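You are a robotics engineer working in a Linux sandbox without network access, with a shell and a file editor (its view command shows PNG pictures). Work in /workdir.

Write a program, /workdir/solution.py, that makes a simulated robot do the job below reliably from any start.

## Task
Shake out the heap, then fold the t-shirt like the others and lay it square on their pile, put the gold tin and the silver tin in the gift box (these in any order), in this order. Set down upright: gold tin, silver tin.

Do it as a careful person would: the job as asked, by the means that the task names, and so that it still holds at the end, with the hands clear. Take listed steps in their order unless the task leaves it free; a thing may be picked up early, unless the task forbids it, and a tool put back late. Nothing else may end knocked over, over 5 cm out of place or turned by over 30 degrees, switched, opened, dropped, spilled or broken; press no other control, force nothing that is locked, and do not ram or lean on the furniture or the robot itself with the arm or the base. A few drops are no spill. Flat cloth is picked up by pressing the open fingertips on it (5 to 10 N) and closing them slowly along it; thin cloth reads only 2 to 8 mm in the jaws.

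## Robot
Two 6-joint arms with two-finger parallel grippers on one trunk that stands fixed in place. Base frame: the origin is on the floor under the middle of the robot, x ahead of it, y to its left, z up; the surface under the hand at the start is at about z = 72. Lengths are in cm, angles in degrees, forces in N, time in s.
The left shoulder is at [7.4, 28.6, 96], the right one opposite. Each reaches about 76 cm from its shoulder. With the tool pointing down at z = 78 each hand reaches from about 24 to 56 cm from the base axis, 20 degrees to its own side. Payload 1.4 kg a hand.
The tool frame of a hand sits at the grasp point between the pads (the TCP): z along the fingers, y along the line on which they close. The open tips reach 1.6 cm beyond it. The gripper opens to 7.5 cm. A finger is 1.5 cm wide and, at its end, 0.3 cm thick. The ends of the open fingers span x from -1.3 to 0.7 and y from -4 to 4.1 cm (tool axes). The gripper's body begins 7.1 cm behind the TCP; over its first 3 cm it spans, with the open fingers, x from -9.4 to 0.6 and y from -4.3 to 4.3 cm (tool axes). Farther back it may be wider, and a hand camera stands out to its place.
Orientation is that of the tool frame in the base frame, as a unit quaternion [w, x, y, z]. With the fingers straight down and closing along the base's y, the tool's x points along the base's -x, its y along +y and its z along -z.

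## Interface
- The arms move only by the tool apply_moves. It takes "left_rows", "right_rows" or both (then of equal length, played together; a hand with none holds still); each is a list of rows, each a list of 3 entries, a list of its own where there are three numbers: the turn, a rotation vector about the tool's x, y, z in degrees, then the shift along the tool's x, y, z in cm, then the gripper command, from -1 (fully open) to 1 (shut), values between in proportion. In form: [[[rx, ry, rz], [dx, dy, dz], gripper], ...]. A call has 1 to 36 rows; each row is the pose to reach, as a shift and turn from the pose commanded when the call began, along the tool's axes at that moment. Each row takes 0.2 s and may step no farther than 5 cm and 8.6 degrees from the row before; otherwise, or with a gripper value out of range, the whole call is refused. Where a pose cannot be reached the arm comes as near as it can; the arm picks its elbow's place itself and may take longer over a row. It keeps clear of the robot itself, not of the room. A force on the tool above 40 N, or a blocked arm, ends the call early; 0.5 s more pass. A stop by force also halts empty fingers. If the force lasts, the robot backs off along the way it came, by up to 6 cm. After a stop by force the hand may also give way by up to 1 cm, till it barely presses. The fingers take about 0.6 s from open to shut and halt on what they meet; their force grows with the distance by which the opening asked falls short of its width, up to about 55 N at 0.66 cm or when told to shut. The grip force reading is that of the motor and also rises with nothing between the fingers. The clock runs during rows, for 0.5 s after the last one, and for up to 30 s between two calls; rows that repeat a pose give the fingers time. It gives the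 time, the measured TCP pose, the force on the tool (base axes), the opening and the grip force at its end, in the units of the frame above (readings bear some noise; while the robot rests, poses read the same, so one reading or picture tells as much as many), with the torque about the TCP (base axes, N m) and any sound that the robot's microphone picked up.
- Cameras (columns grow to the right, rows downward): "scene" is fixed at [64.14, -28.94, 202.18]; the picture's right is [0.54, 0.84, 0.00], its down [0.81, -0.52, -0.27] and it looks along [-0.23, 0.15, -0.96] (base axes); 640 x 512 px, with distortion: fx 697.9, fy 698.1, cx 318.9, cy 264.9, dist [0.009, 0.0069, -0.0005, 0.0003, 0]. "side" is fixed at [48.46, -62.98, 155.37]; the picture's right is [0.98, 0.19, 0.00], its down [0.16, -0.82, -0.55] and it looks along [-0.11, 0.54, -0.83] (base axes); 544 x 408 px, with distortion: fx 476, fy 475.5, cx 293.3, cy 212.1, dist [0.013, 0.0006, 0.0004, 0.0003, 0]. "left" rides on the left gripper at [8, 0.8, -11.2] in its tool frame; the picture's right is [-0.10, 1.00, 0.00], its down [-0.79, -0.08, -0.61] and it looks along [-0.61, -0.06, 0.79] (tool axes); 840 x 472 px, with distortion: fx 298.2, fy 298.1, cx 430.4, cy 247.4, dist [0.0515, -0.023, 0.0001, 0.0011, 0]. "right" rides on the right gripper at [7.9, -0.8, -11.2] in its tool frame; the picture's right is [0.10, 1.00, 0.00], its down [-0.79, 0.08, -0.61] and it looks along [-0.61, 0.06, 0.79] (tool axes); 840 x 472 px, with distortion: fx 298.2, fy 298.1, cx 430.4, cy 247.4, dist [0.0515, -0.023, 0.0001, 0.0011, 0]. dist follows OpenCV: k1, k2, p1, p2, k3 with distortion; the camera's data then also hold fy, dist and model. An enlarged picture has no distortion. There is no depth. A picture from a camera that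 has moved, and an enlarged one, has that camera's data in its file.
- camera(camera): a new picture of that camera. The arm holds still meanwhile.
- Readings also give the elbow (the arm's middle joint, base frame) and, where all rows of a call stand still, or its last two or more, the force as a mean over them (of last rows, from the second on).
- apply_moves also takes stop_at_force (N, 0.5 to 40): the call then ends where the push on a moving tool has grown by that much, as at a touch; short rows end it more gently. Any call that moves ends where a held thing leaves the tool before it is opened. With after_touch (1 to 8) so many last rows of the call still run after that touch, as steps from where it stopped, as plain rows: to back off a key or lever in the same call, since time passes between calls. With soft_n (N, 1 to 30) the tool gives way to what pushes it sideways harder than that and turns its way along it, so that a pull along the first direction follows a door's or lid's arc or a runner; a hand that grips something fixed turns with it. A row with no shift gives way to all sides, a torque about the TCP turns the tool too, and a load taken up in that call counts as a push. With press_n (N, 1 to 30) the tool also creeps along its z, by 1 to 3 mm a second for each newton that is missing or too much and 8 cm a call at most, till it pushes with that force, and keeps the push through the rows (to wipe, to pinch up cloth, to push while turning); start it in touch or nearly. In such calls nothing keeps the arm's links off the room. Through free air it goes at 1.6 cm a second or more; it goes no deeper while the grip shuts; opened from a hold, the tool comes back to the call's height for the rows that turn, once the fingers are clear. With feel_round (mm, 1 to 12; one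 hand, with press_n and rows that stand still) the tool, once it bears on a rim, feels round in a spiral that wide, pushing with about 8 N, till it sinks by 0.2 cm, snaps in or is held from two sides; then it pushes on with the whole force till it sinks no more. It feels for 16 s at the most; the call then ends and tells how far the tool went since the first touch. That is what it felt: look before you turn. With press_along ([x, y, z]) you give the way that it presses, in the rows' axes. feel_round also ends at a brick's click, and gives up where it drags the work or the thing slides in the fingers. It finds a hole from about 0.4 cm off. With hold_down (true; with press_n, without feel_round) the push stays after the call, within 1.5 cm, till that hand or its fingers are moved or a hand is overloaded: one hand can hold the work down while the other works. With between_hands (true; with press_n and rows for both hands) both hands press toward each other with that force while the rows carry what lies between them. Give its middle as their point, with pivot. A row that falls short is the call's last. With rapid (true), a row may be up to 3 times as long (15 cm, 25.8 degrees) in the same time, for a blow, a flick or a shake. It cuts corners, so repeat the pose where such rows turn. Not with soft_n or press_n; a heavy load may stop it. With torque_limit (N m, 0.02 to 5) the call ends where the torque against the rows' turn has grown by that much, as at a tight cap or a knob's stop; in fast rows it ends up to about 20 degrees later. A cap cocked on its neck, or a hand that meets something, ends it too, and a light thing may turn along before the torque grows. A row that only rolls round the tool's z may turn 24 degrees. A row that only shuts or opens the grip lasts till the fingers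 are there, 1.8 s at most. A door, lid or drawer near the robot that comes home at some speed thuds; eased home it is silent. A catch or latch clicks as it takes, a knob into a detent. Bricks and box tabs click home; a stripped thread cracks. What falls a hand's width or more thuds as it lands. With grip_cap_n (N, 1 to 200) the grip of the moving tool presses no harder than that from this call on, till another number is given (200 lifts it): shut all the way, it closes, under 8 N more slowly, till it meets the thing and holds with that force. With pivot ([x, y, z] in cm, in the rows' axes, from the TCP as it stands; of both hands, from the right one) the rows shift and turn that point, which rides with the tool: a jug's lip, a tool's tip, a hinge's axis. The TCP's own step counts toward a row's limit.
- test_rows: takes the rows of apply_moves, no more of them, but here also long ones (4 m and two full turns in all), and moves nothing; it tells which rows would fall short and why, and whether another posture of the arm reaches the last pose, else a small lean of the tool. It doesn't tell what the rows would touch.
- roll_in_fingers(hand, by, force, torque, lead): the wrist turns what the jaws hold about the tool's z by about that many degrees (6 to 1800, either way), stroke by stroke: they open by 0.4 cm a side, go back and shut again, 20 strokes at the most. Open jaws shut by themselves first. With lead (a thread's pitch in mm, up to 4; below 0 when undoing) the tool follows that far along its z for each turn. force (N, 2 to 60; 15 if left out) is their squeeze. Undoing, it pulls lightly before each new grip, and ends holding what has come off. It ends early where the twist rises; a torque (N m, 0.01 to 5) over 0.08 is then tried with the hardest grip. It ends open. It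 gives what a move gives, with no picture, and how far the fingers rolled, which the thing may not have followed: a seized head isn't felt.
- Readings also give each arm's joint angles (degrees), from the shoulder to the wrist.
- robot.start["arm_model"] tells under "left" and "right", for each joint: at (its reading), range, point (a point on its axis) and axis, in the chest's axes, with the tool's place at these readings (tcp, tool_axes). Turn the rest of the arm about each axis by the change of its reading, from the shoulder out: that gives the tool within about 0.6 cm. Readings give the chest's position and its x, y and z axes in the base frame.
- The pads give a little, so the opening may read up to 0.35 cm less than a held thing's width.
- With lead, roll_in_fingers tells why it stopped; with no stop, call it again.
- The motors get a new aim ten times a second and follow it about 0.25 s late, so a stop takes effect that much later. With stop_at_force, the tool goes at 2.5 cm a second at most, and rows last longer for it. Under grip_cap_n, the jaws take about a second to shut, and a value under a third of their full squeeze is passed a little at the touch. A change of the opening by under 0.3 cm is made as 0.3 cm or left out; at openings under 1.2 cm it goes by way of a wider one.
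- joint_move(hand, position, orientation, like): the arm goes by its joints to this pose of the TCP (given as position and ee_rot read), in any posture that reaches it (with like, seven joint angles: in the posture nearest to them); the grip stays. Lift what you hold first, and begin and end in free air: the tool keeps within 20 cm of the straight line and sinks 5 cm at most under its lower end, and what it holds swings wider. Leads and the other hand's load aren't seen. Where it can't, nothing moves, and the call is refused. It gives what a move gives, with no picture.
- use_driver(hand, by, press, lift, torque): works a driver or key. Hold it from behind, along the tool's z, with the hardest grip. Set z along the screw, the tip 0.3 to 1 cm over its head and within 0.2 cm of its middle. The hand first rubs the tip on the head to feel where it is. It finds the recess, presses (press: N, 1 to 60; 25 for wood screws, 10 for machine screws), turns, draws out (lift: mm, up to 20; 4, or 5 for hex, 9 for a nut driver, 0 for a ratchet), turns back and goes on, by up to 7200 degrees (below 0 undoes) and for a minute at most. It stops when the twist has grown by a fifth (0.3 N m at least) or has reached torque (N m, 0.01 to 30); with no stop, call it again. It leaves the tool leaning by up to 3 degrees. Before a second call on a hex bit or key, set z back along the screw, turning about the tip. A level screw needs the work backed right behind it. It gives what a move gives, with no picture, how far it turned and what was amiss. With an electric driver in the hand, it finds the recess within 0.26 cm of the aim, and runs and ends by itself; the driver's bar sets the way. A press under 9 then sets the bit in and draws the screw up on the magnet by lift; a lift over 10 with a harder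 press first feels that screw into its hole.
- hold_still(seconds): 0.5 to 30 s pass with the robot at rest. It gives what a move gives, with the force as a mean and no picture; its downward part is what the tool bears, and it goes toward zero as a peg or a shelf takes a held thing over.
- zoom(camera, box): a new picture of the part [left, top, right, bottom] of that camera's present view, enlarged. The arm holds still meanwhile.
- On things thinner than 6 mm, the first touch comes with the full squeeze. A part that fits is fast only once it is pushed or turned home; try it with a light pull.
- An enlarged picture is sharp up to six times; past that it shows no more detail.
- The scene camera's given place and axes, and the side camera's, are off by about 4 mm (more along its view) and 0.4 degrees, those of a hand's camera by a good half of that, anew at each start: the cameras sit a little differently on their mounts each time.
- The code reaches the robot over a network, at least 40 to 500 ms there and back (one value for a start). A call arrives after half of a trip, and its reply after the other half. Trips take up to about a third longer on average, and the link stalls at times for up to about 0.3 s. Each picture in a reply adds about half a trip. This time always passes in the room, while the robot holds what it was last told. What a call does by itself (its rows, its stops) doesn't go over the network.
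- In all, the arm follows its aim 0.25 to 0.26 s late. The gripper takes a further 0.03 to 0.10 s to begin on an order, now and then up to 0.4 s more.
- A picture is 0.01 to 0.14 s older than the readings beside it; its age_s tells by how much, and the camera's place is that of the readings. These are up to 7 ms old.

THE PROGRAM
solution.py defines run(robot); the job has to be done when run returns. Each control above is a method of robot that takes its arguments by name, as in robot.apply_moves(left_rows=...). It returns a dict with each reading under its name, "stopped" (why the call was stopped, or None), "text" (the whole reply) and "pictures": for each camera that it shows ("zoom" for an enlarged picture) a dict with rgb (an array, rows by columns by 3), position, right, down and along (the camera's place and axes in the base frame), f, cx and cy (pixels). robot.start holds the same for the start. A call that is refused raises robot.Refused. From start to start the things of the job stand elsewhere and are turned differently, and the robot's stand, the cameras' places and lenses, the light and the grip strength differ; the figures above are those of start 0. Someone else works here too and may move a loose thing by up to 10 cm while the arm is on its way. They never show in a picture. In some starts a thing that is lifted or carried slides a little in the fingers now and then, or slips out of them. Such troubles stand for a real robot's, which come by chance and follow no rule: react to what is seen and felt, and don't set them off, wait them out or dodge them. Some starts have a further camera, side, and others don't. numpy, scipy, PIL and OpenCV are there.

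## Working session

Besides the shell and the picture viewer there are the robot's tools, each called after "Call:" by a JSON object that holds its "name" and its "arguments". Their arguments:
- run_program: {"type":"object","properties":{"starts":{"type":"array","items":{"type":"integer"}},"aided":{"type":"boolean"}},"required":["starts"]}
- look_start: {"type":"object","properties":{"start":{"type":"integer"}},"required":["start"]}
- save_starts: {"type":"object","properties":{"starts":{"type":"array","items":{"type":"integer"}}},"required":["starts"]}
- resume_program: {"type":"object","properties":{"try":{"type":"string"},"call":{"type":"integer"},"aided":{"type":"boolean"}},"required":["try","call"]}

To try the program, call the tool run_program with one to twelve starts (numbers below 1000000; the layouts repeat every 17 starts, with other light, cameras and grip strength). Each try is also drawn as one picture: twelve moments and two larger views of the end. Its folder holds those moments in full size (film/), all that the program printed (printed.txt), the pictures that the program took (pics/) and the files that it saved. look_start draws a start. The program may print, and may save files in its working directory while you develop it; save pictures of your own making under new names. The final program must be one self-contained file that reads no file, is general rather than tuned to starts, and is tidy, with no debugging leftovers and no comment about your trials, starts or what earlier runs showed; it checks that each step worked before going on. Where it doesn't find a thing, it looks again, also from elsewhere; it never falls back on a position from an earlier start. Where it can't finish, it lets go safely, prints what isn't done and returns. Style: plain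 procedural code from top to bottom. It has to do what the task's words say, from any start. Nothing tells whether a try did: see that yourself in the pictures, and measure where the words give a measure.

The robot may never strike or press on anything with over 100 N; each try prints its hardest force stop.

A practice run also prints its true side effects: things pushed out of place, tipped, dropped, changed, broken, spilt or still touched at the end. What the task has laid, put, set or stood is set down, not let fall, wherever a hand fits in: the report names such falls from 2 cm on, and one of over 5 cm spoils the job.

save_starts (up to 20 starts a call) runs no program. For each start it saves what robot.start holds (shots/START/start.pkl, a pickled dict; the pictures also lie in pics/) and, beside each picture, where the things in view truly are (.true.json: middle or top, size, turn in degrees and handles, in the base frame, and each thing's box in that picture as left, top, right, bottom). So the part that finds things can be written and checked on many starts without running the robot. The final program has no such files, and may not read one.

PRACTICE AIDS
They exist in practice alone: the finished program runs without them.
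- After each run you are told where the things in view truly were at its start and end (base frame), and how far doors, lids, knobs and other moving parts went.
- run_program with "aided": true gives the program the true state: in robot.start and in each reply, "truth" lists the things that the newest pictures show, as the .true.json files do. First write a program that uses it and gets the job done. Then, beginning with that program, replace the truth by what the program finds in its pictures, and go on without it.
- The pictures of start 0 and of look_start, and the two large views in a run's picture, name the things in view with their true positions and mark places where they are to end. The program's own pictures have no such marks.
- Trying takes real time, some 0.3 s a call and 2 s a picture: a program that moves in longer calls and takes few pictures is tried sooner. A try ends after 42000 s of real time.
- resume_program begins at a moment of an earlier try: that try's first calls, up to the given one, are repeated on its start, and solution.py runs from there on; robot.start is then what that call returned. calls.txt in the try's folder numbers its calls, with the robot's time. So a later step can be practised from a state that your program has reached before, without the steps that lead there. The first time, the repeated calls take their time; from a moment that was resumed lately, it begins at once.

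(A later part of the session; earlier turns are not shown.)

```bash
cd /workdir && cat src/a_motion.py
```

```text
import math

import cv2
import numpy as np
from scipy.optimize import least_squares
from scipy.spatial.transform import Rotation

TABLE = 72.0
HANDS = ('left', 'right')
SIDE = {'left': 1, 'right': -1}
OTHER = {'left': 'right', 'right': 'left'}
JOINT_LOW = (-148, -88, 2, -88, 2, -118)
JOINT_HIGH = (173, 118, 175, 88, 178, 118)
UPPER_ARM, FOREARM = 26.4, 25.22
JOINT_STIFFNESS = np.array([8000, 8000, 1000])  # shoulder, elbow, wrist in N cm per radian

# A hand's pose is [x, y, z, bearing, tilt, roll, opening]: the fingers lean by
# tilt from straight down toward the bearing; with roll 0 the jaws close level.
Z, BEARING, TILT, ROLL, OPENING = range(2, 7)
aimed = {}
reading = {}
place = {}


class Failed(Exception):
    pass


# ---------------------------------------------------------------- geometry

def unit(degrees):
    return np.array([math.cos(math.radians(degrees)), math.sin(math.radians(degrees))])


def heading(v):
    return math.degrees(math.atan2(v[1], v[0]))


def wrap(degrees, period=360.0):
    return (degrees + period / 2) % period - period / 2


def tool_axes(bearing, tilt, roll):
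    cb, sb, ct, st, cr, sr = (f(math.radians(a)) for a in (bearing, tilt, roll) for f in (math.cos, math.sin))
    x, y = (-ct * cb, -ct * sb, -st), (-sb, cb, 0.0)
    return ([cr * a - sr * b for a, b in zip(x, y)], [cr * b + sr * a for a, b in zip(x, y)],
            [st * cb, st * sb, -ct])


def rotation(pose):
    return np.array(tool_axes(*pose[BEARING:OPENING])).T


def posture(hand, pose):
    """The joint angles at a pose in radians, and the cm left to the stretched arm."""
    side = SIDE[hand]
    x, _, z = tool_axes(*pose[BEARING:OPENING])
    wrist = [pose[i] - 4.4 * x[i] - 16.63 * z[i] - o for i, o in enumerate((6, 30 * side, 96))]
    swing = math.atan2(wrist[1], wrist[0])
    c, s = math.cos(swing), math.sin(swing)
    sideways = math.asin(max(-1, min(1, c * z[1] - s * z[0])))
    pitch = math.atan2(-z[2], c * z[0] + s * z[1])
    pitch += 2 * math.pi * (pitch < -math.pi / 2)
    out = math.hypot(wrist[0], wrist[1]) - 7.4 * math.cos(pitch) - 2
    up = wrist[2] + 7.4 * math.sin(pitch)
    spare = UPPER_ARM + FOREARM - math.hypot(out, up)
    span = min(max(math.hypot(out, up), 2.0), UPPER_ARM + FOREARM - 1e-6)
    shoulder = math.atan2(out, up) - math.acos((UPPER_ARM ** 2 + span ** 2 - FOREARM ** 2) / (2 * UPPER_ARM * span))
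    elbow = math.pi + 0.24 - math.acos((UPPER_ARM ** 2 + FOREARM ** 2 - span ** 2) / (2 * UPPER_ARM * FOREARM))
    x0 = (-math.sin(pitch) * c, -math.sin(pitch) * s, -math.cos(pitch))
    y0 = (z[1] * x0[2] - z[2] * x0[1], z[2] * x0[0] - z[0] * x0[2], z[0] * x0[1] - z[1] * x0[0])
    roll = math.atan2(sum(a * b for a, b in zip(x, y0)), sum(a * b for a, b in zip(x, x0)))
    return (-side * swing, shoulder, elbow, pitch - shoulder - elbow + math.pi / 2,
            math.pi / 2 + side * sideways, -side * roll), spare


def joint_margin(hand, pose):
    """Degrees left to the nearest joint limit or to the stretched arm."""
    joints, spare = posture(hand, pose)
    return min(5 * spare, *(min(math.degrees(q) - low, high - math.degrees(q))
                            for q, low, high in zip(joints, JOINT_LOW, JOINT_HIGH)))


def pressing(hand, pose, force):
    """The pose to command so that the soft arm stays at this one and presses down with that force."""
    (swing, shoulder, elbow, *_), _ = posture(hand, pose)
    along = unit(-SIDE[hand] * math.degrees(swing))
    tcp = np.array([(pose[:2] - (6, 30 * SIDE[hand])) @ along, pose[Z]])
    joints = np.cumsum([(2, 96), UPPER_ARM * np.array([math.sin(shoulder), math.cos(shoulder)]),
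                        FOREARM * np.array([math.sin(shoulder + elbow - 0.24), math.cos(shoulder + elbow - 0.24)])], 0)
    arms = tcp - joints
    turns = force * arms[:, 0] / JOINT_STIFFNESS
    command = shifted(pose, (*(along * (turns @ arms[:, 1])), -turns @ arms[:, 0]))
    command[TILT] -= math.degrees(turns.sum())
    return command


def outward(hand, point):
    return heading((point[0] - 6, point[1] - 30 * SIDE[hand]))


def with_reach(hand, pose, margin):
    """The pose with the nearest tilt that leaves the joints this margin, or else a smaller one."""
    trial = [float(v) for v in pose]
    for least in (margin, 0.6 * margin, 0.25 * margin):
        for change in range(0, 111, 2):
            for tilt in (pose[TILT] + change, pose[TILT] - change):
                trial[TILT] = tilt
                if min(-10, pose[TILT]) <= tilt <= 110 and joint_margin(hand, trial) > least:
                    return np.array(trial)
    return pose


def at(hand, point, bearing=None, tilt=0, roll=0, opening=None):
    """A pose within reach; close to the trunk the fingers lean back so that the wrist clears it."""
    if tilt == 0 and abs(point[1]) < 40:
        tilt = np.interp(point[0], (25, 31), (-12, 0))
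    return with_reach(hand, np.array([*point, outward(hand, point) if bearing is None else bearing, tilt, roll,
                                      np.nan if opening is None else opening], float), 13)


def shifted(pose, by=(0, 0, 0), opening=None):
    pose = np.array(pose, float)
    pose[:3] += by
    if opening is not None:
        pose[OPENING] = opening
    return pose


# ------------------------------------------------------------------ motion

def position(hand):
    return np.array(reading[hand + '_position'], float)


def gap(hand):
    return reading[hand + '_grip_width']


def yaw_of(hand):
    return aimed[hand][BEARING] + aimed[hand][ROLL]


def measured_axes(hand):
    w, x, y, z = reading[hand + '_ee_rot']
    return Rotation.from_quat([x, y, z, w]).as_matrix()


def take_measured_pose(hand):
    axes, ahead = measured_axes(hand), outward(hand, position(hand))
    bearing = ahead + wrap(heading(axes[:2, 2]) - ahead, 180)
    tilt = math.degrees(math.atan2(axes[:2, 2] @ unit(bearing), -axes[2, 2]))
    plain = np.array(tool_axes(bearing, tilt, 0))
    roll = math.degrees(math.atan2(-axes[:, 0] @ plain[1], axes[:, 0] @ plain[0]))
    opening = aimed[hand][OPENING] if hand in aimed else gap(hand)
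    aimed[hand] = np.array([*position(hand), bearing, tilt, wrap(bearing + roll - ahead) + ahead - bearing, opening])


def as_rows(hand, poses):
    base = rotation(aimed[hand]).T
    return [[Rotation.from_matrix(base @ rotation(p)).as_rotvec(degrees=True).tolist(),
             (base @ (p[:3] - aimed[hand][:3])).tolist(), float(np.clip(1 - p[OPENING] / 3.75, -1, 1))] for p in poses]


def reaches(robot, hand, *poses):
    rows = as_rows(hand, [shifted(pose, opening=aimed[hand][OPENING]) for pose in poses])
    return 'short' not in robot.test_rows(**{hand + '_rows': rows})['text']


def play(robot, rows, **options):
    """Plays one pose a row for each hand; False if the rows were cut short."""
    count = len(next(iter(rows.values())))
    for first in range(0, count, 36):
        arguments = {}
        for hand, poses in rows.items():
            arguments[hand + '_rows'] = as_rows(hand, poses[first:first + 36])
            aimed[hand] = poses[first:first + 36][-1].copy()
        reading.update(robot.apply_moves(**arguments, **options))
        leeway = 3 if 'out of reach' in reading['text'] else 9
        astray = any(np.linalg.norm(position(hand) - aimed[hand][:3]) > leeway for hand in rows)
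        if reading['stopped'] or astray:
            for hand in rows:
                turning = astray or np.abs(rows[hand][first] - aimed[hand])[BEARING:OPENING].max() > 1
                if turning:
                    take_measured_pose(hand)
                aimed[hand][:3] = position(hand)
            return False
    return True


def plan(legs, step, turn):
    """Rows along straight legs, each a dict of poses, with the tilt kept within reach."""
    hands = [hand for hand in HANDS if any(hand in leg for leg in legs)]
    now = {hand: aimed[hand] for hand in hands}
    rows = {hand: [] for hand in hands}
    for leg in legs:
        goal = {hand: np.where(np.isnan(leg.get(hand, now[hand])), now[hand], leg.get(hand, now[hand]))
                for hand in hands}
        parts = 1 + int(max(np.abs((goal[h] - now[h])[:OPENING] / [3, 3, 3, 8, 8, 8]).max() for h in hands))
        tracks, effort = {}, np.zeros(parts)
        for hand in hands:
            track = np.linspace(now[hand], goal[hand], parts + 1)
            for pose in track[1:]:
                pose[:] = with_reach(hand, pose, np.interp(pose[Z] - TABLE, (6, 10), (3, 9)))
            turns = Rotation.from_matrix([rotation(pose) for pose in track])
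            effort = np.maximum(effort, np.maximum(np.linalg.norm(np.diff(track[:, :3], axis=0), axis=1) / step,
                                                   np.degrees((turns[:-1].inv() * turns[1:]).magnitude()) / turn))
            tracks[hand] = track
        effort = np.concatenate([[0], np.cumsum(effort + 1e-6)])
        moments = np.linspace(0, effort[-1], max(int(math.ceil(effort[-1])), leg.get('rows', 1)) + 1)[1:]
        for hand in hands:
            rows[hand] += list(np.stack([np.interp(moments, effort, column) for column in tracks[hand].T], 1))
            now[hand] = tracks[hand][-1]
    return rows


def move(robot, *legs, step=4.7, turn=7.9, **options):
    """Moves along the legs from where the hands are read to be, which takes out the arms' sag."""
    hands = [hand for hand in HANDS if any(hand in leg for leg in legs)]
    for hand in hands:
        askew = Rotation.from_matrix(measured_axes(hand).T @ rotation(aimed[hand])).magnitude()
        if askew > math.radians(4.5) and np.linalg.norm(reading[hand + '_ft_force']) < 3:
            take_measured_pose(hand)
        aimed[hand][:3] = position(hand)
    done = play(robot, plan(legs, step, turn), **options)
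    if 'other arm' in reading['text']:
        play(robot, plan([{hand: here(hand, (0, 4 * SIDE[hand], 0)) for hand in hands}], step, turn))
    elif not done and "robot's body" in reading['text']:
        play(robot, plan([{hand: here(hand) + (3, 0, 2, 0, -10, 0, 0) for hand in hands}], step, turn))
    return done


def go(robot, *legs, **options):
    """A move that has to arrive; one that fell a little short is finished from where it ended."""
    if not move(robot, *legs, **options):
        goal = {hand: leg[hand] for leg in legs for hand in HANDS if hand in leg}
        close = all(np.linalg.norm(position(hand) - pose[:3]) < 14 for hand, pose in goal.items())
        if reading['stopped'] or not (close and move(robot, goal, **options)):
            raise Failed('a move was cut short')


def here(hand, by=(0, 0, 0), opening=None):
    return shifted([*position(hand), *aimed[hand][BEARING:]], by, opening)


def parked(hand, opening=None):
    return at(hand, (26, 42, 100) if hand == 'left' else (22, -54, 100), opening=opening)


def park(robot, *hands):
    for _ in range(3 * bool(hands)):
        lifts = {hand: here(hand, (0, 0, max(0, 88 - position(hand)[2]))) for hand in hands}
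        if move(robot, lifts, {hand: parked(hand) for hand in hands}):
            return


def facing(hand, point, yaw, tilt=0, bearing=None):
    """The jaws close across yaw; the fingers lean outward as far as the reach asks."""
    ahead = outward(hand, point)
    bearing = ahead if bearing is None else bearing
    return at(hand, point, bearing, tilt, ahead + np.clip(wrap(yaw - ahead), -102, 108) - bearing)


def tips_on(pose, z):
    """The pose shifted so that its fingertips, not its grasp point, are over its place and at this height."""
    return shifted(pose, np.array([0, 0, z + 0.3 - pose[Z]]) - 1.6 * rotation(pose)[:, 2])


def touch_down(robot, hand, pose):
    """Lowers the hand straight till it bears on something; gives how far above the pose it is then read to be."""
    move(robot, {hand: pose}, {hand: shifted(pose, (0, 0, -0.4))}, step=1)
    for _ in range(3):
        if position(hand)[2] < aimed[hand][Z] + 0.5 and reading[hand + '_ft_force'][2] < 4:
            play(robot, {hand: [shifted(aimed[hand], (0, 0, -0.6))]})
    return position(hand)[2] - pose[Z]


def let_go(robot, *hands, opening=3):
    move(robot, {hand: here(hand, (0, 0, 0.3), opening) for hand in hands})
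    move(robot, {hand: here(hand, (0, 0, 10)) for hand in hands})
```

```bash
cd /workdir && cat src/c_things.py
```

```text
# ------------------------------------------------------------------ survey

def look_at(robot, hand, spot, height=29):
    """A picture from a hand that stands back from the spot, so that its fingers don't hide it."""
    bearing = outward(hand, spot)
    out = np.clip(distance(spot, (6, 30 * SIDE[hand])) - 0.6 * height, 26, 50)
    pose = at(hand, (*(np.array([6, 30 * SIDE[hand]]) + out * unit(bearing)), TABLE + height), bearing, 20, 0, 7.5)
    move(robot, {hand: here(hand, (0, 0, max(0, 88 - position(hand)[2])))}, {hand: pose})
    return snap(robot, hand)


def locate_tray(robot, expected=None):
    """The tray's middle and the direction from its tins to its box."""
    spot = expected[0] - 9 * unit(expected[1]) if expected else (45, 0)
    angles = expected[1] + np.arange(-40, 41, 5) if expected else range(-90, 90, 5)
    for camera in ('scene', 'left', 'right'):
        picture = snap(robot, camera) if camera == 'scene' else look_at(robot, camera, spot)
        guess = find_box(picture) or expected
        tray = guess and find_tray(picture, guess[0], angles, 0.45 if camera == 'scene' else 0.3)
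        if camera in HANDS:
            park(robot, camera)
        if tray:
            return tray
    raise Failed('the tray was not found')


def locate_pile(robot):
    for bearing in (-45, -15, -80, -115):
        picture = look_at(robot, 'right', (6, -30) + 52 * unit(bearing))
        rough = find_pile(picture)
        pile = rough and find_pile(look_at(robot, 'right', rough[0]))
        if pile:
            return pile[:2]
    raise Failed('the pile was not found')


def things_in(picture):
    """The dark or coloured things on the table to the left of the tray."""
    view = top_view(picture, TABLE + 1.5)
    striking = ((view.mean(-1) < 0.42) | (view.min(-1) < 0.6 * view.max(-1))) & ~cloth_colour(view)
    table = MAP @ unit(place['slant']) > place['edge'] + 2
    beside = MAP_Y > MAP_Y[depth_in(MAP, *place['tray'][:2], TRAY_SIZE) > 0].max() + 4
    return morph(striking, cv2.MORPH_OPEN, 0.75) & table & beside


def survey(robot):
    """Finds the tray, the table's edge and what else stands in the way."""
    def smeared(mask, along_x, along_y):
        return cv2.dilate(np.uint8(mask), np.ones((2 * along_x * PIXELS + 1, 2 * along_y * PIXELS + 1))) > 0

    place['cameras'] = list(robot.start['pictures'])
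    park(robot, *HANDS)
    tray = place['tray'] = locate_tray(robot)
    place['tray home'] = rim_of((tray[0], max(tray[1], -9)))
    picture = snap(robot, 'scene')
    place['slant'], place['edge'] = find_edge(top_view(picture, TABLE), tray)
    things = things_in(picture)
    # A hand's camera adds what glare or the picture's border hides, but it may be some cm off along its view.
    more = things_in(look_at(robot, 'left', (36, 26), 36))
    things |= smeared(morph(more & ~smeared(things, 7, 2), cv2.MORPH_OPEN, 0.75), 5, 0)
    place['things'] = MAP[::3, ::3][things[::3, ::3]]
    dump('survey', top_view(picture, TABLE + 1.5), [things])
    park(robot, 'left')


# -------------------------------------------------------------------- tray

RIM = (0.2 - TRAY_SIZE[0] / 2, 0)


def rim_of(tray):
    """The place on the near rim where the tray is held, and the tray's direction."""
    return np.array([*(tray[0] + turned(RIM, tray[1])), tray[1]])


def tray_passes(start, end, room):
    """Whether the tray clears the other things while its rim goes straight from start to end."""
    return not any((depth_in(place['things'], rim[:2] - turned(RIM, rim[2]), rim[2], TRAY_SIZE) > -room).any()
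                   for rim in np.linspace(start, end, 9)[1:])


def tray_route(start, end):
    """The rim's way round the other things, with one bend as far to the left as may be."""
    low, high = sorted((start[1], end[1]))
    for room in (1.5, 0.5):
        for y in np.arange(high, low - 0.1, -1.5):
            bend = np.array([max(start[0], end[0]), y, 0])
            if tray_passes(start, bend, room) and tray_passes(bend, end, room):
                return [bend, end]
    return None


def tray_parking():
    """A free place for the tray's rim, far out to the left of the place where the shirt is folded."""
    spots = [np.array([x, y, 0]) for x in np.arange(40, 63, 1.5) for y in np.arange(8, 27, 1.5)
             if distance((x, y), (6, 30)) < 56]
    for spot in sorted(spots, key=lambda spot: -spot[1] - 0.25 * spot[0]):
        if tray_passes(spot, spot, 2.5) and tray_route(rim_of(place['tray']), spot):
            return spot
    raise Failed('there is no free place for the tray')


def on_rim(rim, lift=0, opening=None):
    tilt = np.interp(rim[0], (20, 28), (-16, -0.1))
    return tips_on(at('left', (*rim[:2], TABLE + 3), max(rim[2], -9), tilt, -90, opening), TRAY_FLOOR + lift)


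def drag_tray(robot, rim, goal, error):
    """Takes the tray by its near rim and slides it to the goal; the hand's readings are off by the error."""
    pressed = pressing('left', on_rim(rim, 0, 3), 3)
    move(robot, {'left': on_rim(rim, 7, 3), 'rows': 3}, {'left': on_rim(rim, 2.5, 3)})
    move(robot, {'left': on_rim(rim, 0, 3)}, {'left': pressed}, {'left': shifted(pressed, opening=0), 'rows': 4},
         {'left': on_rim(rim, 0.5, 0)}, step=1.2)
    if 0.1 < gap('left') < 0.8:
        legs = [{'left': on_rim(bend + error, 0.6)} for bend in tray_route(rim - error, goal) or [goal]]
        if move(robot, *legs, step=2, turn=4):
            move(robot, {**legs[-1], 'rows': 2})
        angle = yaw_of('left') + 90
        place['tray'] = position('left')[:2] - turned(RIM, angle), angle
    let_go(robot, 'left')


def slide_tray(robot, goal, leeway):
    for _ in range(8):
        rim = start = rim_of(place['tray'])
        if distance(place['tray'][0], goal[:2] - turned(RIM, goal[2])) < leeway and abs(rim[2] - goal[2]) < 9:
            return
        for _ in range(3):
            move(robot, {'left': on_rim(rim, 14, 7.5)}, {'left': on_rim(rim, 7.5, 7.5)})
            seen = find_tray(snap(robot, 'left'), rim[:2] - turned(RIM, rim[2]), np.arange(-40, 41, 5) + rim[2])
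            rim, before = rim_of(seen) if seen else rim - (4, 0, 0), rim
            if seen and min(distance(rim, before), distance(rim, start)) < 3:
                drag_tray(robot, rim, goal, (rim - start) * (1, 1, 0) * (distance(rim, start) < 3 and start[0] < 50))
                break
        park(robot, 'left')
        place['tray'] = locate_tray(robot, place['tray'])
        log('tray', place['tray'], goal)
    raise Failed('the tray did not get to its place')


def clear_table(robot):
    """Slides the tray aside, which leaves room for the shirt between the arms."""
    slide_tray(robot, tray_parking(), 4.5)
    things = place['things'][place['things'][:, 0] < 68]
    place['limit'] = things[:, 1].min(initial=place['tray'][0][1] - TRAY_SIZE[1] / 2)
    place['middle'] = np.clip(place['limit'] - 28, -17, -10)
    place['free'] = ((MAP_X > max(place['edge'] + 1, 23)) & (MAP_Y < place['middle'] + 28)
                     & (depth_in(MAP, *place['tray'][:2], TRAY_SIZE) < -1))


# -------------------------------------------------------------------- tins

def locate_tin(robot, kind):
    centre = place['tray'][0]
    for camera in ('scene', 'left', 'right'):
        picture = snap(robot, camera) if camera == 'scene' else look_at(robot, camera, centre)
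        tin, box = find_tin(picture, kind, centre, 22), find_box(picture)
        if camera in HANDS:
            park(robot, camera)
        if tin is not None and box:
            return tin, box, find_tin(picture, 'silver' if kind == 'gold' else 'gold', centre, 22)
    raise Failed('the %s tin was not found' % kind)


def in_box(tin, box):
    return tin is not None and depth_in(tin, *box[:2], BOX_SIZE) > 1


def grip_bearings(hand, tin, box, other):
    """Bearings, first those at which the open fingers pass farthest from the box's walls and the other tin."""
    def room(bearing):
        fingers = tin + turned([(0, 3.8), (0, -3.8), (1.5, 3.8), (1.5, -3.8)], bearing)
        from_tin = 9 if other is None else distance(fingers, other).min() - TIN_RADIUS
        return min(2.5, from_tin, *depth_in(fingers, *box[:2], BOX_SIZE) * (1 if in_box(tin, box) else -1))

    straight = outward(hand, tin)
    return sorted(straight + np.arange(-100, 101, 10), key=lambda bearing: abs(bearing - straight) / 80 - room(bearing))


def take_tin(robot, hand, kind, tin, box, other, tilt):
    """Grips the standing tin, the lower the more the fingers lean; False at a miss."""
    grip = (BOX_FLOOR if in_box(tin, box) else TRAY_FLOOR) + TIN_HEIGHT - np.interp(tilt, (0, 20), (1.1, 1.8))

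    def pose(spot, up, yaw, opening=np.nan):
        return np.array([*spot, grip + up, yaw, tilt, 0, opening])

    bearings = [b for b in grip_bearings(hand, tin, box, other) if joint_margin(hand, pose(tin, 5, b)) > 6]
    bearing = next((b for b in bearings if reaches(robot, hand, pose(tin - (0.5, 0), -0.5, b))), outward(hand, tin))
    move(robot, {hand: pose(tin, 12, bearing, 7.5)}, {hand: pose(tin, 5.5, bearing)})
    seen = find_tin(snap(robot, hand), kind, tin, 3.5)
    if seen is None:
        return False
    move(robot, {hand: pose(seen, 4.5, bearing, 6 if in_box(tin, box) else 6.8)}, {hand: pose(seen, 0, bearing)}, step=2)
    if np.linalg.norm(position(hand) - (*seen, grip)) < 1.3:
        move(robot, {hand: here(hand, opening=0), 'rows': 5}, grip_cap_n=25)
    return holds_tin(hand)


def holds_tin(hand):
    return abs(gap(hand) - 2 * TIN_RADIUS) < 0.7


def leave_tin(robot, hand):
    move(robot, {hand: here(hand, opening=np.clip(gap(hand) + 1.4, 5.4, 7.5))}, grip_cap_n=200)
    move(robot, {hand: here(hand, (0, 0, 8))}, step=2.5)
    park(robot, hand)


def carry_tin(robot, kind, tin, box, other):
    """Takes the tin and sets it down in the free half of the box; False if it was missed or lost on the way."""
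    hand = min(HANDS, key=lambda hand: distance(box[0], (6, 30 * SIDE[hand])))
    if max(distance(spot, (6, 30 * SIDE[hand])) for spot in (tin, box[0])) > 64:
        raise Failed('the tin or the box is out of reach')
    bearing = outward(hand, box[0])
    offset = 7 / (1.6 + abs(unit(bearing - box[1])).max()) * unit(bearing)
    if in_box(other, box):
        offset = max((offset, -offset), key=lambda offset: distance(box[0] + offset, other))
    tilt = max(np.interp(tin[0], (30, 38), (0, 15)), *(at(hand, (*spot, 84))[TILT] for spot in (tin, box[0] + offset)))
    placed = take_tin(robot, hand, kind, tin, box, other, tilt)
    level = position(hand)[2] + (0 if in_box(tin, box) else BOX_FLOOR - TRAY_FLOOR)

    def over_box(up):
        return {hand: np.array([*(box[0] + offset), level + up, bearing, tilt, 0, np.nan])}

    placed = placed and move(robot, {hand: here(hand, (0, 0, 7))}, over_box(6.6), step=2.5)
    if placed:
        box = find_box(snap(robot, hand), box[0]) or box
        move(robot, over_box(6.1))
        if holds_tin(hand):
            move(robot, over_box(0), {hand: pressing(hand, over_box(0)[hand], 2)}, step=1.5)
        placed = holds_tin(hand) and position(hand)[2] < level + 1.8
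    leave_tin(robot, hand)
    return placed


def put_tin_in_box(robot, kind):
    placed = False
    for _ in range(6):
        tin, box, other = locate_tin(robot, kind)
        if placed and in_box(tin, box):
            return
        placed = carry_tin(robot, kind, tin, box, other)
    raise Failed('the %s tin was not set down in the box' % kind)
```

```bash
cd /workdir && cat src/b_vision.py
```

```text
# ------------------------------------------------------------------ vision
# Pictures are redrawn as maps of a level plane; what a camera doesn't show is NaN.

PIXELS = 4
MAP_X, MAP_Y = np.meshgrid(np.arange(-40, 100, 1 / PIXELS), np.arange(-110, 70, 1 / PIXELS), indexing='ij')
MAP = np.stack([MAP_X, MAP_Y], -1).astype(np.float32)


def turned(points, degrees):
    c, s = unit(degrees)
    return np.asarray(points, float) @ np.array([[c, s], [-s, c]])


def distance(a, b):
    return np.linalg.norm(np.asarray(a)[..., :2] - np.asarray(b)[..., :2], axis=-1)


def project(picture, points):
    offset = np.asarray(points, np.float32) - np.float32(picture['position'])
    depth = offset @ np.float32(picture['along'])
    depth = np.where(depth < 1, np.nan, depth)
    x, y = offset @ np.float32(picture['right']) / depth, offset @ np.float32(picture['down']) / depth
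    k1, k2, p1, p2, k3 = picture.get('dist', (0, 0, 0, 0, 0))
    r2 = x * x + y * y
    scale = np.where(r2 > 3.2, np.nan, 1 + r2 * (k1 + r2 * (k2 + r2 * k3)))
    u = x * scale + 2 * p1 * x * y + p2 * (r2 + 2 * x * x)
    v = y * scale + p1 * (r2 + 2 * y * y) + 2 * p2 * x * y
    return np.stack([picture['cx'] + picture['f'] * u, picture['cy'] + picture.get('fy', picture['f']) * v], -1)


def balanced(rgb):
    """The colours scaled so that the light table is white."""
    rgb = cv2.GaussianBlur(rgb, (0, 0), 0.7).astype(np.float32)
    some = rgb[::4, ::4].reshape(-1, 3)
    some = some[some.min(1) > 0.6 * some.max(1)]
    return rgb / np.median(some[some.sum(1) >= np.percentile(some.sum(1), 60)], 0)


def blank_gripper(picture, hand):
    half = gap(hand) / 2
    finger = [(0.9, -0.2, 1.9), (0.9, 0.5, 1.9), (-1.5, -0.2, 1.9), (1, 3.4, -5), (1, -0.3, -6), (-5, -0.3, -4)]
    parts = [[(x, side * (half + y), z) for x, y, z in finger] for side in (1, -1)]
    parts.append([(x, side * max(4.6, half + 3.2), z) for side in (1, -1) for x, z in ((1, -5.8), (-1, -9), (-6, -4))])
    for part in parts:
        pixels = project(picture, position(hand) + np.array(part) @ measured_axes(hand).T)
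        outline = cv2.convexHull(np.int32(pixels[~np.isnan(pixels).any(1)]))
        cv2.fillConvexPoly(picture['colour'], outline, (np.nan,) * 3)


def snap(robot, camera):
    picture = dict(robot.camera(camera=camera)['pictures'][camera])
    picture['colour'] = balanced(picture['rgb'])
    if camera in HANDS:
        blank_gripper(picture, camera)
    return picture


def top_view(picture, z):
    pixels = project(picture, np.dstack([MAP, np.full_like(MAP[..., 0], z)]))
    return cv2.remap(picture['colour'], np.nan_to_num(pixels, nan=-99).astype(np.float32), None, cv2.INTER_LINEAR,
                     borderValue=(np.nan,) * 3)


def known(view):
    return ~np.isnan(view[..., 0])


def teal(view):
    r, g, b = np.moveaxis(view, -1, 0)
    return (g - r > 0.18 * (g + r)) & (b > 0.8 * g) & (b < 1.2 * g) & (g > 0.05)


def red(view):
    r, g, b = np.moveaxis(view, -1, 0)
    return (r > 1.7 * g) & (r > 1.7 * b) & (g < 1.45 * b) & (r > 0.12)


def ochre(view):
    """The gold tin, the wooden board and the badge on the shirts."""
    r, g, b = np.moveaxis(view, -1, 0)
    return (r > 1.45 * b) & (g > 1.2 * b) & (r > 1.03 * g) & (r < 1.7 * g) & (r > 0.15)


def pale(view, least=0.6):
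    return (view.min(-1) > 0.75 * view.max(-1)) & (view.mean(-1) > least)


def morph(mask, operation, radius):
    size = 2 * int(round(radius * PIXELS)) + 1
    disc = cv2.getStructuringElement(cv2.MORPH_ELLIPSE, (size, size))
    return cv2.morphologyEx(mask.astype(np.uint8), operation, disc) > 0


def patches(mask, least):
    """The connected patches of at least that area, largest first, with their holes filled."""
    outlines = cv2.findContours(mask.astype(np.uint8), cv2.RETR_EXTERNAL, cv2.CHAIN_APPROX_NONE)[0]
    outlines = [o for o in outlines if cv2.contourArea(o) >= least * PIXELS ** 2]
    return [cv2.drawContours(np.zeros(mask.shape, np.uint8), [o], -1, 1, -1) > 0
            for o in sorted(outlines, key=cv2.contourArea, reverse=True)]


def sample(image, points):
    index = np.round((np.asarray(points) - MAP[0, 0]) * PIXELS).astype(int)
    return image[np.clip(index[..., 0], 0, image.shape[0] - 1), np.clip(index[..., 1], 0, image.shape[1] - 1)]


def grid(reach):
    steps = np.arange(-int(reach * PIXELS), int(reach * PIXELS) + 1) / PIXELS
    return np.stack(np.meshgrid(steps, steps, indexing='ij'), -1)


def depth_in(points, centre, angle, size):
    """How far the points lie inside a rectangle; below zero outside it."""
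    return np.min(np.array(size) / 2 - abs(turned(points - np.asarray(centre), -angle)), -1)


def fit_rectangle(score, size, near, reach, angles, band=1.5):
    """The centre, angle and quality of the rectangle with most score inside and least outside its border.

    Only a band along the border counts; with none, the whole inside does.
    """
    offsets = grid(int(math.hypot(*size) / 2 + 2))
    near = np.round(np.asarray(near[:2], float) * PIXELS) / PIXELS
    window = np.nan_to_num(sample(score, near + grid(offsets.max() + reach))).astype(np.float32)

    def best_at(angle):
        depth = depth_in(offsets, (0, 0), angle, size)
        kernel = np.float32(np.clip(3 * depth, -1, 1) * np.clip(band - abs(depth), 0, 1) if band else depth > 0)
        response = cv2.matchTemplate(window, kernel, cv2.TM_CCORR) / abs(kernel).sum()
        return near + grid(reach).reshape(-1, 2)[response.argmax()], float(angle), float(response.max())

    rough = max(map(best_at, angles), key=lambda fit: fit[2])
    return max(map(best_at, rough[1] + np.arange(-3, 3.1, 0.5)), key=lambda fit: fit[2])


# ------------------------------------------------------ tray, box and tins

TRAY_SIZE, TRAY_FLOOR = (27.0, 15.0), 72.4
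BOX_SIZE, BOX_FLOOR, BOX_RIM = (12.5, 12.5), 72.8, 77.4
TIN_RADIUS, TIN_HEIGHT = 2.05, 5.8


def footprint(picture, colour, low, high):
    """1 under an upright thing of this colour, -1 beside it and 0 where the picture doesn't tell."""
    views = [top_view(picture, z) for z in (low, high)]
    beside = (known(views[0]) & ~colour(views[0])) | (known(views[1]) & ~colour(views[1]))
    return (colour(views[0]) & colour(views[1])).astype(np.float32) - beside


def find_box(picture, near=None):
    score = footprint(picture, red, TRAY_FLOOR + 0.2, BOX_RIM)
    guesses = [MAP[patch].mean(0) for patch in patches(score > 0, 40)[:4]] if near is None else [near]
    fits = [fit_rectangle(score, BOX_SIZE, guess, 11, range(-45, 45, 5)) for guess in guesses]
    best = max(fits, key=lambda fit: fit[2], default=None)
    return best if best and best[2] > (0.62 if near is None else 0.35) else None


def find_tray(picture, near, angles, least=0.27):
    """The tray is grey and has a dark line along its rim."""
    view = top_view(picture, TRAY_FLOOR + 0.3)
    shade = view.mean(-1)
    light = np.percentile(np.append(shade[(distance(MAP, near) < 24) & pale(view, 0.3)], 1), 70)
    line = 1 - shade / cv2.morphologyEx(np.nan_to_num(shade) + 0.01, cv2.MORPH_CLOSE, np.ones((7, 7)))
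    score = (np.clip((0.68 - shade / light) / 0.15, -1, 1) + 5 * line) * (view.min(-1) > 0.6 * view.max(-1))
    fit = fit_rectangle(score, TRAY_SIZE, near, 12, angles)
    return fit if fit[2] > least else None


def find_tin(picture, kind, near, reach):
    """The middle of the gold or the silver tin, from the outline of its lid, sides and foot, or None."""
    eye, lid = np.array(picture['position']), TRAY_FLOOR + TIN_HEIGHT
    view = top_view(picture, lid)
    slopes = np.stack(np.gradient(cv2.GaussianBlur(np.log(view + 0.1), (0, 0), 0.6), axis=(0, 1)), -1)
    spots = np.round(np.asarray(near[:2]) * PIXELS) / PIXELS + grid(reach)

    def edge(angle, depth):
        points = eye[:2] + (spots + TIN_RADIUS * unit(angle) - eye[:2]) * (eye[2] - lid) / (eye[2] - lid + depth)
        slope = np.nan_to_num(sample(slopes, points))
        across, along = (np.linalg.norm(slope @ unit(angle + turn), axis=-1) for turn in (0, 90))
        return (across - along) / (np.hypot(across, along) + 0.05)

    close = eye[2] < lid + 30
    outline = [(angle, 0) for angle in range(0, 360, 15)]
    if close:
        front = heading(eye[:2] - near[:2])
        outline += [(front + side * 80, depth) for side in (1, -1) for depth in (1, 2, 3, 4, 5)]
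        outline += [(front + angle, TIN_HEIGHT) for angle in range(-75, 76, 15)]
    colour = ochre(view) if kind == 'gold' else pale(view, 0.15 if close else 0.42)
    share = np.mean([sample(colour, spots + 1.4 * unit(angle)) for angle in range(0, 360, 30)], 0)
    score = np.mean([edge(*point) for point in outline], 0) * np.clip(share / 0.6, 0, 1)
    log('tin', kind, score.max())
    return spots[score > 0.95 * score.max()].mean(0) if score.max() > (0.22 if close else 0.38) else None


def find_edge(view, tray):
    """The direction across the table's near edge and the edge's distance from the robot's axis."""
    shade = np.where(pale(view, 0.2), np.log(view.mean(-1) + 0.05), np.nan)
    along = np.arange(-45, 45, 0.5)[:, None]
    steps = []
    for angle in range(round(tray[1]) - 28, round(tray[1]) + 29):
        across = tray[0] @ unit(angle) + np.arange(-32, -10, 0.25)[:, None, None]
        lines = sample(shade, across * unit(angle) + (along + tray[0] @ unit(angle + 90)) * unit(angle + 90))
        rises = np.clip(np.minimum(lines[6:], lines[5:-1]) - np.maximum(lines[:-6], lines[1:-5]), -0.2, 0.2)
        seam = np.clip(lines[5:-1] - np.fmin(lines[2:-4], lines[3:-3]), 0, 0.2)
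        score = np.nansum((rises + seam) * (lines[6:] > -0.35), 1)
        steps.append((score.max(), angle, float(across[score.argmax() + 3, 0, 0])))
    return max(steps)[1:]


# ----------------------------------------------------------- pile and table

PILE_SIZE, PILE_TOP = (24.4, 21.5), 78.8
BOARD_SIZE, BOARD_TOP = (30.0, 25.0), 72.6


def cloth_colour(view):
    """The shirts' teal with their print."""
    plain = teal(view)
    return plain | (known(view) & morph(plain, cv2.MORPH_CLOSE, 0.75))


def badge(view):
    return morph(ochre(view) & morph(teal(view), cv2.MORPH_CLOSE, 5), cv2.MORPH_OPEN, 0.5)


def find_pile(picture):
    """The middle of the shirts that lie on a board and the direction from their badge to their collar, or None."""
    score = footprint(picture, lambda view: cloth_colour(view) | badge(view), BOARD_TOP + 1, PILE_TOP - 1)
    view = top_view(picture, BOARD_TOP)
    board = morph(ochre(view) & ~badge(view), cv2.MORPH_OPEN, 0.25)

    def margin(patch):
        return (morph(patch, cv2.MORPH_DILATE, 5) & ~patch & board).sum() / PIXELS ** 2

    found = [patch for patch in patches(score > 0, 80) if margin(patch) > 40]
    log('margins', [margin(patch) for patch in patches(score > 0, 80)])
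    if not found:
        return None
    centre, angle, quality = fit_rectangle(score, (23, 23), MAP[max(found, key=margin)].mean(0), 9, range(-45, 45, 5))
    mark = badge(top_view(picture, PILE_TOP)) & (depth_in(MAP, centre, angle, (23, 23)) > 0)
    if quality < 0.2 or mark.sum() < 4 * PIXELS ** 2:
        return None
    upward = heading(centre - MAP[mark].mean(0))
    return fit_rectangle(score, PILE_SIZE, centre, 3, upward + wrap(angle - upward, 90) + np.arange(-5, 6, 5))


def arm_shadow(picture, z):
    """The part of the map that the arms hide from a fixed camera."""
    shadow = np.zeros(MAP_X.shape, np.uint8)
    eye = np.array(picture['position'])
    for hand in HANDS:
        axes = measured_axes(hand)
        wrist = position(hand) - 4.4 * axes[:, 0] - 14 * axes[:, 2]
        elbow = np.array(reading[hand + '_elbow'])
        chain = [(6, 30 * SIDE[hand], 96), elbow, wrist - 8 * axes[:, 2], wrist, wrist + axes @ (12, 0, 2)]
        for point in np.vstack([np.linspace(a, b, 10) for a, b in zip(chain, chain[1:])]):
            scale = (eye[2] - z) / max(eye[2] - point[2], 10)
            row, column = (eye[:2] + (point[:2] - eye[:2]) * scale - MAP[0, 0]) * PIXELS
            cv2.circle(shadow, (int(column), int(row)), int(6 * scale * PIXELS), 1, -1)
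    return shadow > 0


def overview(robot, z, wanted):
    """The scene camera's map, filled in from the side camera where it lacks something wanted."""
    view = np.full((*MAP_X.shape, 3), np.nan, np.float32)
    for camera in ('scene', 'side'):
        if camera in place['cameras'] and (wanted & ~known(view)).sum() > 8 * PIXELS ** 2:
            picture = snap(robot, camera)
            more = top_view(picture, z)
            fresh = ~known(view) & (~arm_shadow(picture, z) | cloth_colour(more) | badge(more))
            view[fresh] = more[fresh]
    return view
```

```bash
cd /workdir && sed -n 1,290p src/d_cloth.py
```

```text
# ----------------------------------------------------------- seeing the shirt

CLOTH = TABLE + 0.5
SHIRT_WIDTH = 34.6
WORD = 13.7  # the length of the word that is printed on the chest


def displacement(view, close, spot, span):
    """How far from its place on the map a hand's close view shows the cloth within about this span of the spot."""
    near, reach = np.round(spot * PIXELS) / PIXELS, 3.5 + span / 3.5
    seen, mapped = sample(close, near + grid(3 * span)), sample(view, near + grid(3 * span + reach))
    weight = np.exp(-distance(grid(3 * span), (0, 0)) / span) * known(seen)
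    cost = sum(cv2.matchTemplate(np.float32(known(mapped) & (teal(mapped) == cloth)),
                                 np.float32(weight * (teal(seen) != cloth)), cv2.TM_CCORR) for cloth in (True, False))
    return -grid(reach).reshape(-1, 2)[np.argmin(cost + 0.5 * distance(grid(reach), (0, 0)) ** 2)]


def see_shirt(robot, level=CLOTH):
    """A map of the table and the shirt's patch on it; free hands look at what the fixed cameras don't show."""
    zone = (MAP_X > place['edge'] - 1) & (depth_in(MAP, *place['pile'][:2], BOARD_SIZE) < -1)
    view = overview(robot, level, (abs(MAP_X - 52) < 14) & (abs(MAP_Y - place['middle']) < 22))
    for hand in ('right', 'left', None):
        found = patches(morph(cloth_colour(view) | badge(view), cv2.MORPH_CLOSE, 0.5) & zone, 60)
        unseen = MAP[morph(found[0], cv2.MORPH_DILATE, 0.25) & ~known(view)] if found else None
        if not hand or found and (len(unseen) < 13 * PIXELS or any(map(holds, HANDS))):
            break
        if not holds(hand):
            spot = unseen.mean(0) if found else (48, 25 * SIDE[hand] - 15)
            more = top_view(look_at(robot, hand, spot, 34), level)
            if found:
                more = sample(more, MAP + displacement(view, more, spot, 10.5))
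            view = np.where(np.isnan(view), more, view)
            park(robot, hand)
    if not found:
        raise Failed('the shirt was not found')
    dump('shirt', view, found[:1])
    return view, found[0]


def tip_of(shirt, direction, hand=None):
    """The outermost point of the cloth in this direction, of those that the hand reaches."""
    points = MAP[shirt & place['free']]
    if not len(points):
        raise Failed('no part of the shirt lies free')
    beyond = np.maximum(distance(points, (6, 30 * SIDE[hand])) - 64, 0) if hand else 0
    return points[np.argmax(points @ unit(direction) - 3 * beyond)]


def hem_corners(view, shirt):
    """The corners of a straight, square-ended far edge as long as the hem, or None."""
    bare = known(view) & ~shirt
    for turn in (0, 20, -20):
        corners = {hand: tip_of(shirt, turn + 35 * SIDE[hand]) for hand in HANDS}
        left, right = corners.values()
        angle = heading(left - right) - 90
        line = np.linspace(left, right, 30)[3:-3]
        straight = not (sample(bare, line - 2.5 * unit(angle)) | sample(shirt, line + 3.5 * unit(angle))).any()
        square = all(not sample(shirt, tip + turned((-8, 4 * SIDE[hand]), angle))
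                     and not sample(bare, tip + turned((-9, -4 * SIDE[hand]), angle)) for hand, tip in corners.items())
        log('hem?', distance(left, right), straight, square)
        plain = not chest_is_up(view, shirt & (MAP_X > line[:, 0].mean() - 16))
        if 27 < distance(left, right) < 39 and abs(angle) < 30 and line[:, 0].mean() > 46 and straight and square and plain:
            return corners
    return None


def collar_of_open_shirt(view, shirt):
    """Where the collar is if the shirt lies open, stretched away from the hands, and the area that is amiss."""
    def flaws(collar):
        down, across = collar[0] - MAP_X, abs(MAP_Y - collar[1])
        body = (across < SHIRT_WIDTH / 2 - 2.5) & (down > np.maximum(2.5, across - 5)) & (down < 26)
        around = ((across > 29) | (down < 0.45 * across - 5)) & (down < 19)
        return ((body & pale(view, 0.55) & ~shirt).sum() + (around & shirt).sum()) / PIXELS ** 2

    top = tip_of(shirt, 0)[0]
    collar = min((np.array([top, place['middle'] + aside]) for aside in (0, 1.5, -1.5, 3, -3)), key=flaws)
    log('collar', collar, flaws(collar))
    return collar, flaws(collar) if max(54, place['edge'] + 23) < top < 67 else math.inf


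def collar_near(view, guess, downward):
    """The middle of the collar, from the dark seam that runs round its front."""
    shade = np.where(teal(view), np.log(view[..., 1] + 0.05), np.nan).astype(np.float32)
    spots = guess + grid(5)

    def seam(angle):
        inner, middle, outer = (sample(shade, spots + turned(unit(angle) * (radius - 0.7, radius), downward))
                                for radius in (4.6, 5.2, 5.8))
        return cv2.dilate(np.clip(np.nan_to_num(np.minimum(inner, outer) - middle), 0, 0.1), np.ones((3, 3)))

    score = np.mean([seam(angle) for angle in range(-80, 81, 8)], 0) * np.exp(-distance(spots, guess) ** 2 / 150)
    return spots[score == score.max()][0]


def lettering(view, shirt, rough):
    """The middle of what shows of the word on the chest, the direction toward the collar and the word's length."""
    inside = morph(shirt, cv2.MORPH_ERODE, 0.75) & known(view) & ~morph(badge(view), cv2.MORPH_DILATE, 1)
    plain = view[inside & teal(view), 0]
    found = plain.size and patches(morph(inside & (view[..., 0] > np.median(plain) + 0.2), cv2.MORPH_CLOSE, 1), 8)
    if not found:
        return np.zeros(2), rough, 0
    points = MAP[found[0]]
    upward = rough + wrap(heading(np.linalg.svd(points - points.mean(0), full_matrices=False)[2][1]) - rough, 180)
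    local = turned(points, -upward)
    log('word', np.ptp(local, axis=0), upward, rough)
    return turned((np.median(local[:, 0]), (local[:, 1].min() + local[:, 1].max()) / 2), upward), upward, np.ptp(local[:, 1])


def chest_of(view, shirt, rough):
    chest, upward, length = lettering(view, shirt, rough)
    if abs(length - WORD) > 2.5 or abs(upward - rough) > 25:
        raise Failed('the chest does not lie flat')
    return chest, upward


def chest_is_up(view, shirt):
    warm = (view[..., 0] > 1.15 * view[..., 2]) & (view[..., 0] > 0.35)
    return (warm & morph(shirt, cv2.MORPH_ERODE, 1)).sum() > PIXELS ** 2


def creases(view, chest, upward):
    """The area of the dark creases round the word on the chest."""
    light = view[teal(view) & (depth_in(MAP, chest, upward, (13, 13)) > 0), 1]
    return (light < 0.78 * np.median(np.append(light, 1))).sum() / PIXELS ** 2


def straight_edge(shirt, rough):
    """The middle, outward direction and length of the straight edge that faces about this way."""
    border = MAP[shirt & ~morph(shirt, cv2.MORPH_ERODE, 0.25)]
    border = border[sample(shirt, border - 2 * unit(rough)) & ~sample(shirt, border + 1.5 * unit(rough))]
    heights = [border @ unit(angle) for angle in rough + np.arange(-24, 25, 2)]
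    points = border[max((abs(h - level) < 0.8 for h in heights for level in h[::4]), key=np.sum)]
    along = np.linalg.svd(points - points.mean(0), full_matrices=False)[2][0]
    low, high = np.percentile((points - points.mean(0)) @ along, (1, 99))
    return points.mean(0) + along * (low + high) / 2, rough + wrap(heading(along) + 90 - rough, 180), high - low


def end_of(shirt, start, direction):
    """Where the cloth ends on the way from a point on it."""
    line = start + np.arange(0, 45, 0.125)[:, None] * unit(direction)
    return line[np.argmin(sample(shirt, line))]


# ---------------------------------------------------------- handling the shirt

sighted = {}  # each hand's last close view and the place in it that the hand was aimed at
misfit = {}  # from the map to each hand's own readings, as last measured


def holds(hand):
    return aimed[hand][OPENING] == 0 and gap(hand) > 0.06


def fingertips(pose):
    return pose[:2] + 1.6 * rotation(pose)[:2, 2]


def carry(robot, *legs, **options):
    go(robot, *legs, **options)
    if not all(holds(hand) for hand in HANDS if hand in legs[-1]):
        raise Failed('the shirt slipped out')


def on_table(hand, spot, yaw=None, tilt=0):
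    """The pose with both fingertips on the table round the spot."""
    bearing = outward(hand, spot) if yaw is None else yaw
    return tips_on(at(hand, (*spot, TABLE + 2), bearing, tilt), TABLE)


def sight(robot, view, poses, level=CLOTH):
    """Looks from close above the poses; gives them with the errors of the hands' readings taken out.

    Those errors are mostly turns of the wrist, which move the fingertips less than the camera's view.
    """
    go(robot, *({hand: shifted(pose, (0, 0, up), 7.5) for hand, pose in poses.items()} for up in (10, 5)))
    for hand, pose in poses.items():
        close = top_view(snap(robot, hand), level)
        if not teal(close).any():
            raise Failed('the shirt is not where it was seen')
        off = displacement(view, close, fingertips(pose), 3.5)
        sighted[hand] = close, fingertips(pose) + off
        misfit[hand] = turned(turned(off, -pose[BEARING]) * (0.75 - 0.007 * pose[TILT], 0.75), pose[BEARING])
        log('misfit', hand, fingertips(pose), off, misfit[hand])
    return {hand: shifted(pose, (*misfit[hand], 0)) for hand, pose in poses.items()}


def pinch(robot, poses, width, force=6, pinned=(0, 0), least=0):
    """Presses the open fingertips on the cloth and closes them along it; False if they catch too little or too much.

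    The finger that lies in the pinned direction stays where it is while the other one closes.
    """
    def jaws(opening, press, up=0):
        by = (*np.multiply(pinned, (width - opening) / 2), up)
        return {hand: pressing(hand, shifted(pose, by, opening), press) for hand, pose in poses.items()}

    move(robot, {**jaws(width, 0, 3.2), 'rows': 2})
    move(robot, jaws(width, 0), jaws(width, force - 1), {**jaws(width, force - 0.5), 'rows': 2},
         {**jaws(0, force + 1), 'rows': round(3 + width)}, {**jaws(0, force - 1), 'rows': 3}, jaws(0, 0, 2.5), step=1.3)
    missed = [hand for hand in poses if not (holds(hand) and least < gap(hand) < 1.3 + width / 4)]
    if missed:
        let_go(robot, *missed)
    return not missed


def take_tip(robot, view, shirt, hand, tip, width=3.0, yaw=None):
    """Pinches the cloth just inside the tip, and farther in after a miss."""
    for reach in (4, 9, 14):
        spot = MAP[shirt & (distance(MAP, tip) < reach)].mean(0)
        if pinch(robot, sight(robot, view, {hand: on_table(hand, spot, yaw)}), width):
            return
    raise Failed('the fingers did not catch the cloth')


def abreast(centre, z, width, angle=0, jaws=12):
    """The hands side by side across the angle, turned toward each other by jaws."""
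    return {hand: facing(hand, (*(centre + SIDE[hand] * width / 2 * unit(angle + 90)), z), angle - SIDE[hand] * jaws)
            for hand in HANDS}


def lifted(up, *hands):
    return {hand: here(hand, (0, 0, up)) for hand in hands}


def apart():
    return float(np.linalg.norm(position('left') - position('right')))


def set_down(robot):
    """Lays what the hands hold of the shirt on the free part of the table, and parks them."""
    if all(map(holds, HANDS)):
        move(robot, {'left': here('left', opening=4), 'rows': 2}, {'left': here('left', (0, 6, 6), 4)})
    park(robot, *(hand for hand in HANDS if not holds(hand)))
    for hand in filter(holds, HANDS):
        spot = (47, place['middle'] + 10)
        for _ in range(3):
            if move(robot, lifted(8, hand), {hand: at(hand, (spot[0], position(hand)[1], 132))},
                    {hand: at(hand, (*spot, 125))}, {hand: at(hand, (*spot, TABLE + 7))}):
                break
        let_go(robot, hand)
        park(robot, hand)
        place['on the pile'] = False


def shake(robot, *hands):
    play(robot, {hand: [shifted(aimed[hand], (0, 0, -10)), aimed[hand]] * 2 for hand in hands}, rapid=True)


# ------------------------------------------------------------- shaking it out

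def take_heap(robot):
    _, heap = see_shirt(robot)
    depth = cv2.distanceTransform(np.uint8(heap), cv2.DIST_L2, 3)
    top = at('right', (*MAP[depth == depth.max()][0], TABLE + 5.5), opening=4)
    move(robot, {'right': shifted(top, (0, 0, 12))}, {'right': top, 'rows': 4}, {'right': shifted(top, opening=0)})


def draw_out(robot):
    """The right hand shakes the shirt and trails it over the table, which leaves a corner at the far end."""
    x, start = max(42, place['edge'] + 13), min(place['middle'] + 20, 10)
    carry(robot, lifted(12, 'right'), {'right': at('right', (x, (start + position('right')[1]) / 2, 131))})
    shake(robot, 'right')
    carry(robot, {'right': at('right', (x, start, 126))}, {'right': at('right', (x, start - 51, TABLE + 5))})
    return see_shirt(robot)


def lower(robot, width):
    """Brings the hands down on the table, with the cloth between them slack."""
    near = max(place['edge'] + 7, 31)
    go(robot, abreast((near - 1, place['middle']), 80, width - 3), abreast((near, place['middle']), 76, width - 4))


def take_far_corners(robot):
    """Ends with two corners that lie far apart in the hands."""
    if all(map(holds, HANDS)):
        lower(robot, max(apart(), 32))
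    elif holds('left'):
        x = max(42, place['edge'] + 13)
        go(robot, lifted(8, 'left'), {'left': at('left', (x, place['middle'], 125))},
           {'left': at('left', (x, place['middle'] + 18, TABLE + 4))})
    if holds('left'):
        let_go(robot, 'left')
    park(robot, *(hand for hand in HANDS if not holds(hand)))
    if not holds('right'):
        view, shirt = see_shirt(robot)
        take_tip(robot, view, shirt, 'right', tip_of(shirt, -70, 'right'), 4)
    for wanted in (52, 42, 0):
        view, shirt = draw_out(robot)
        tip = tip_of(shirt, 90)
```

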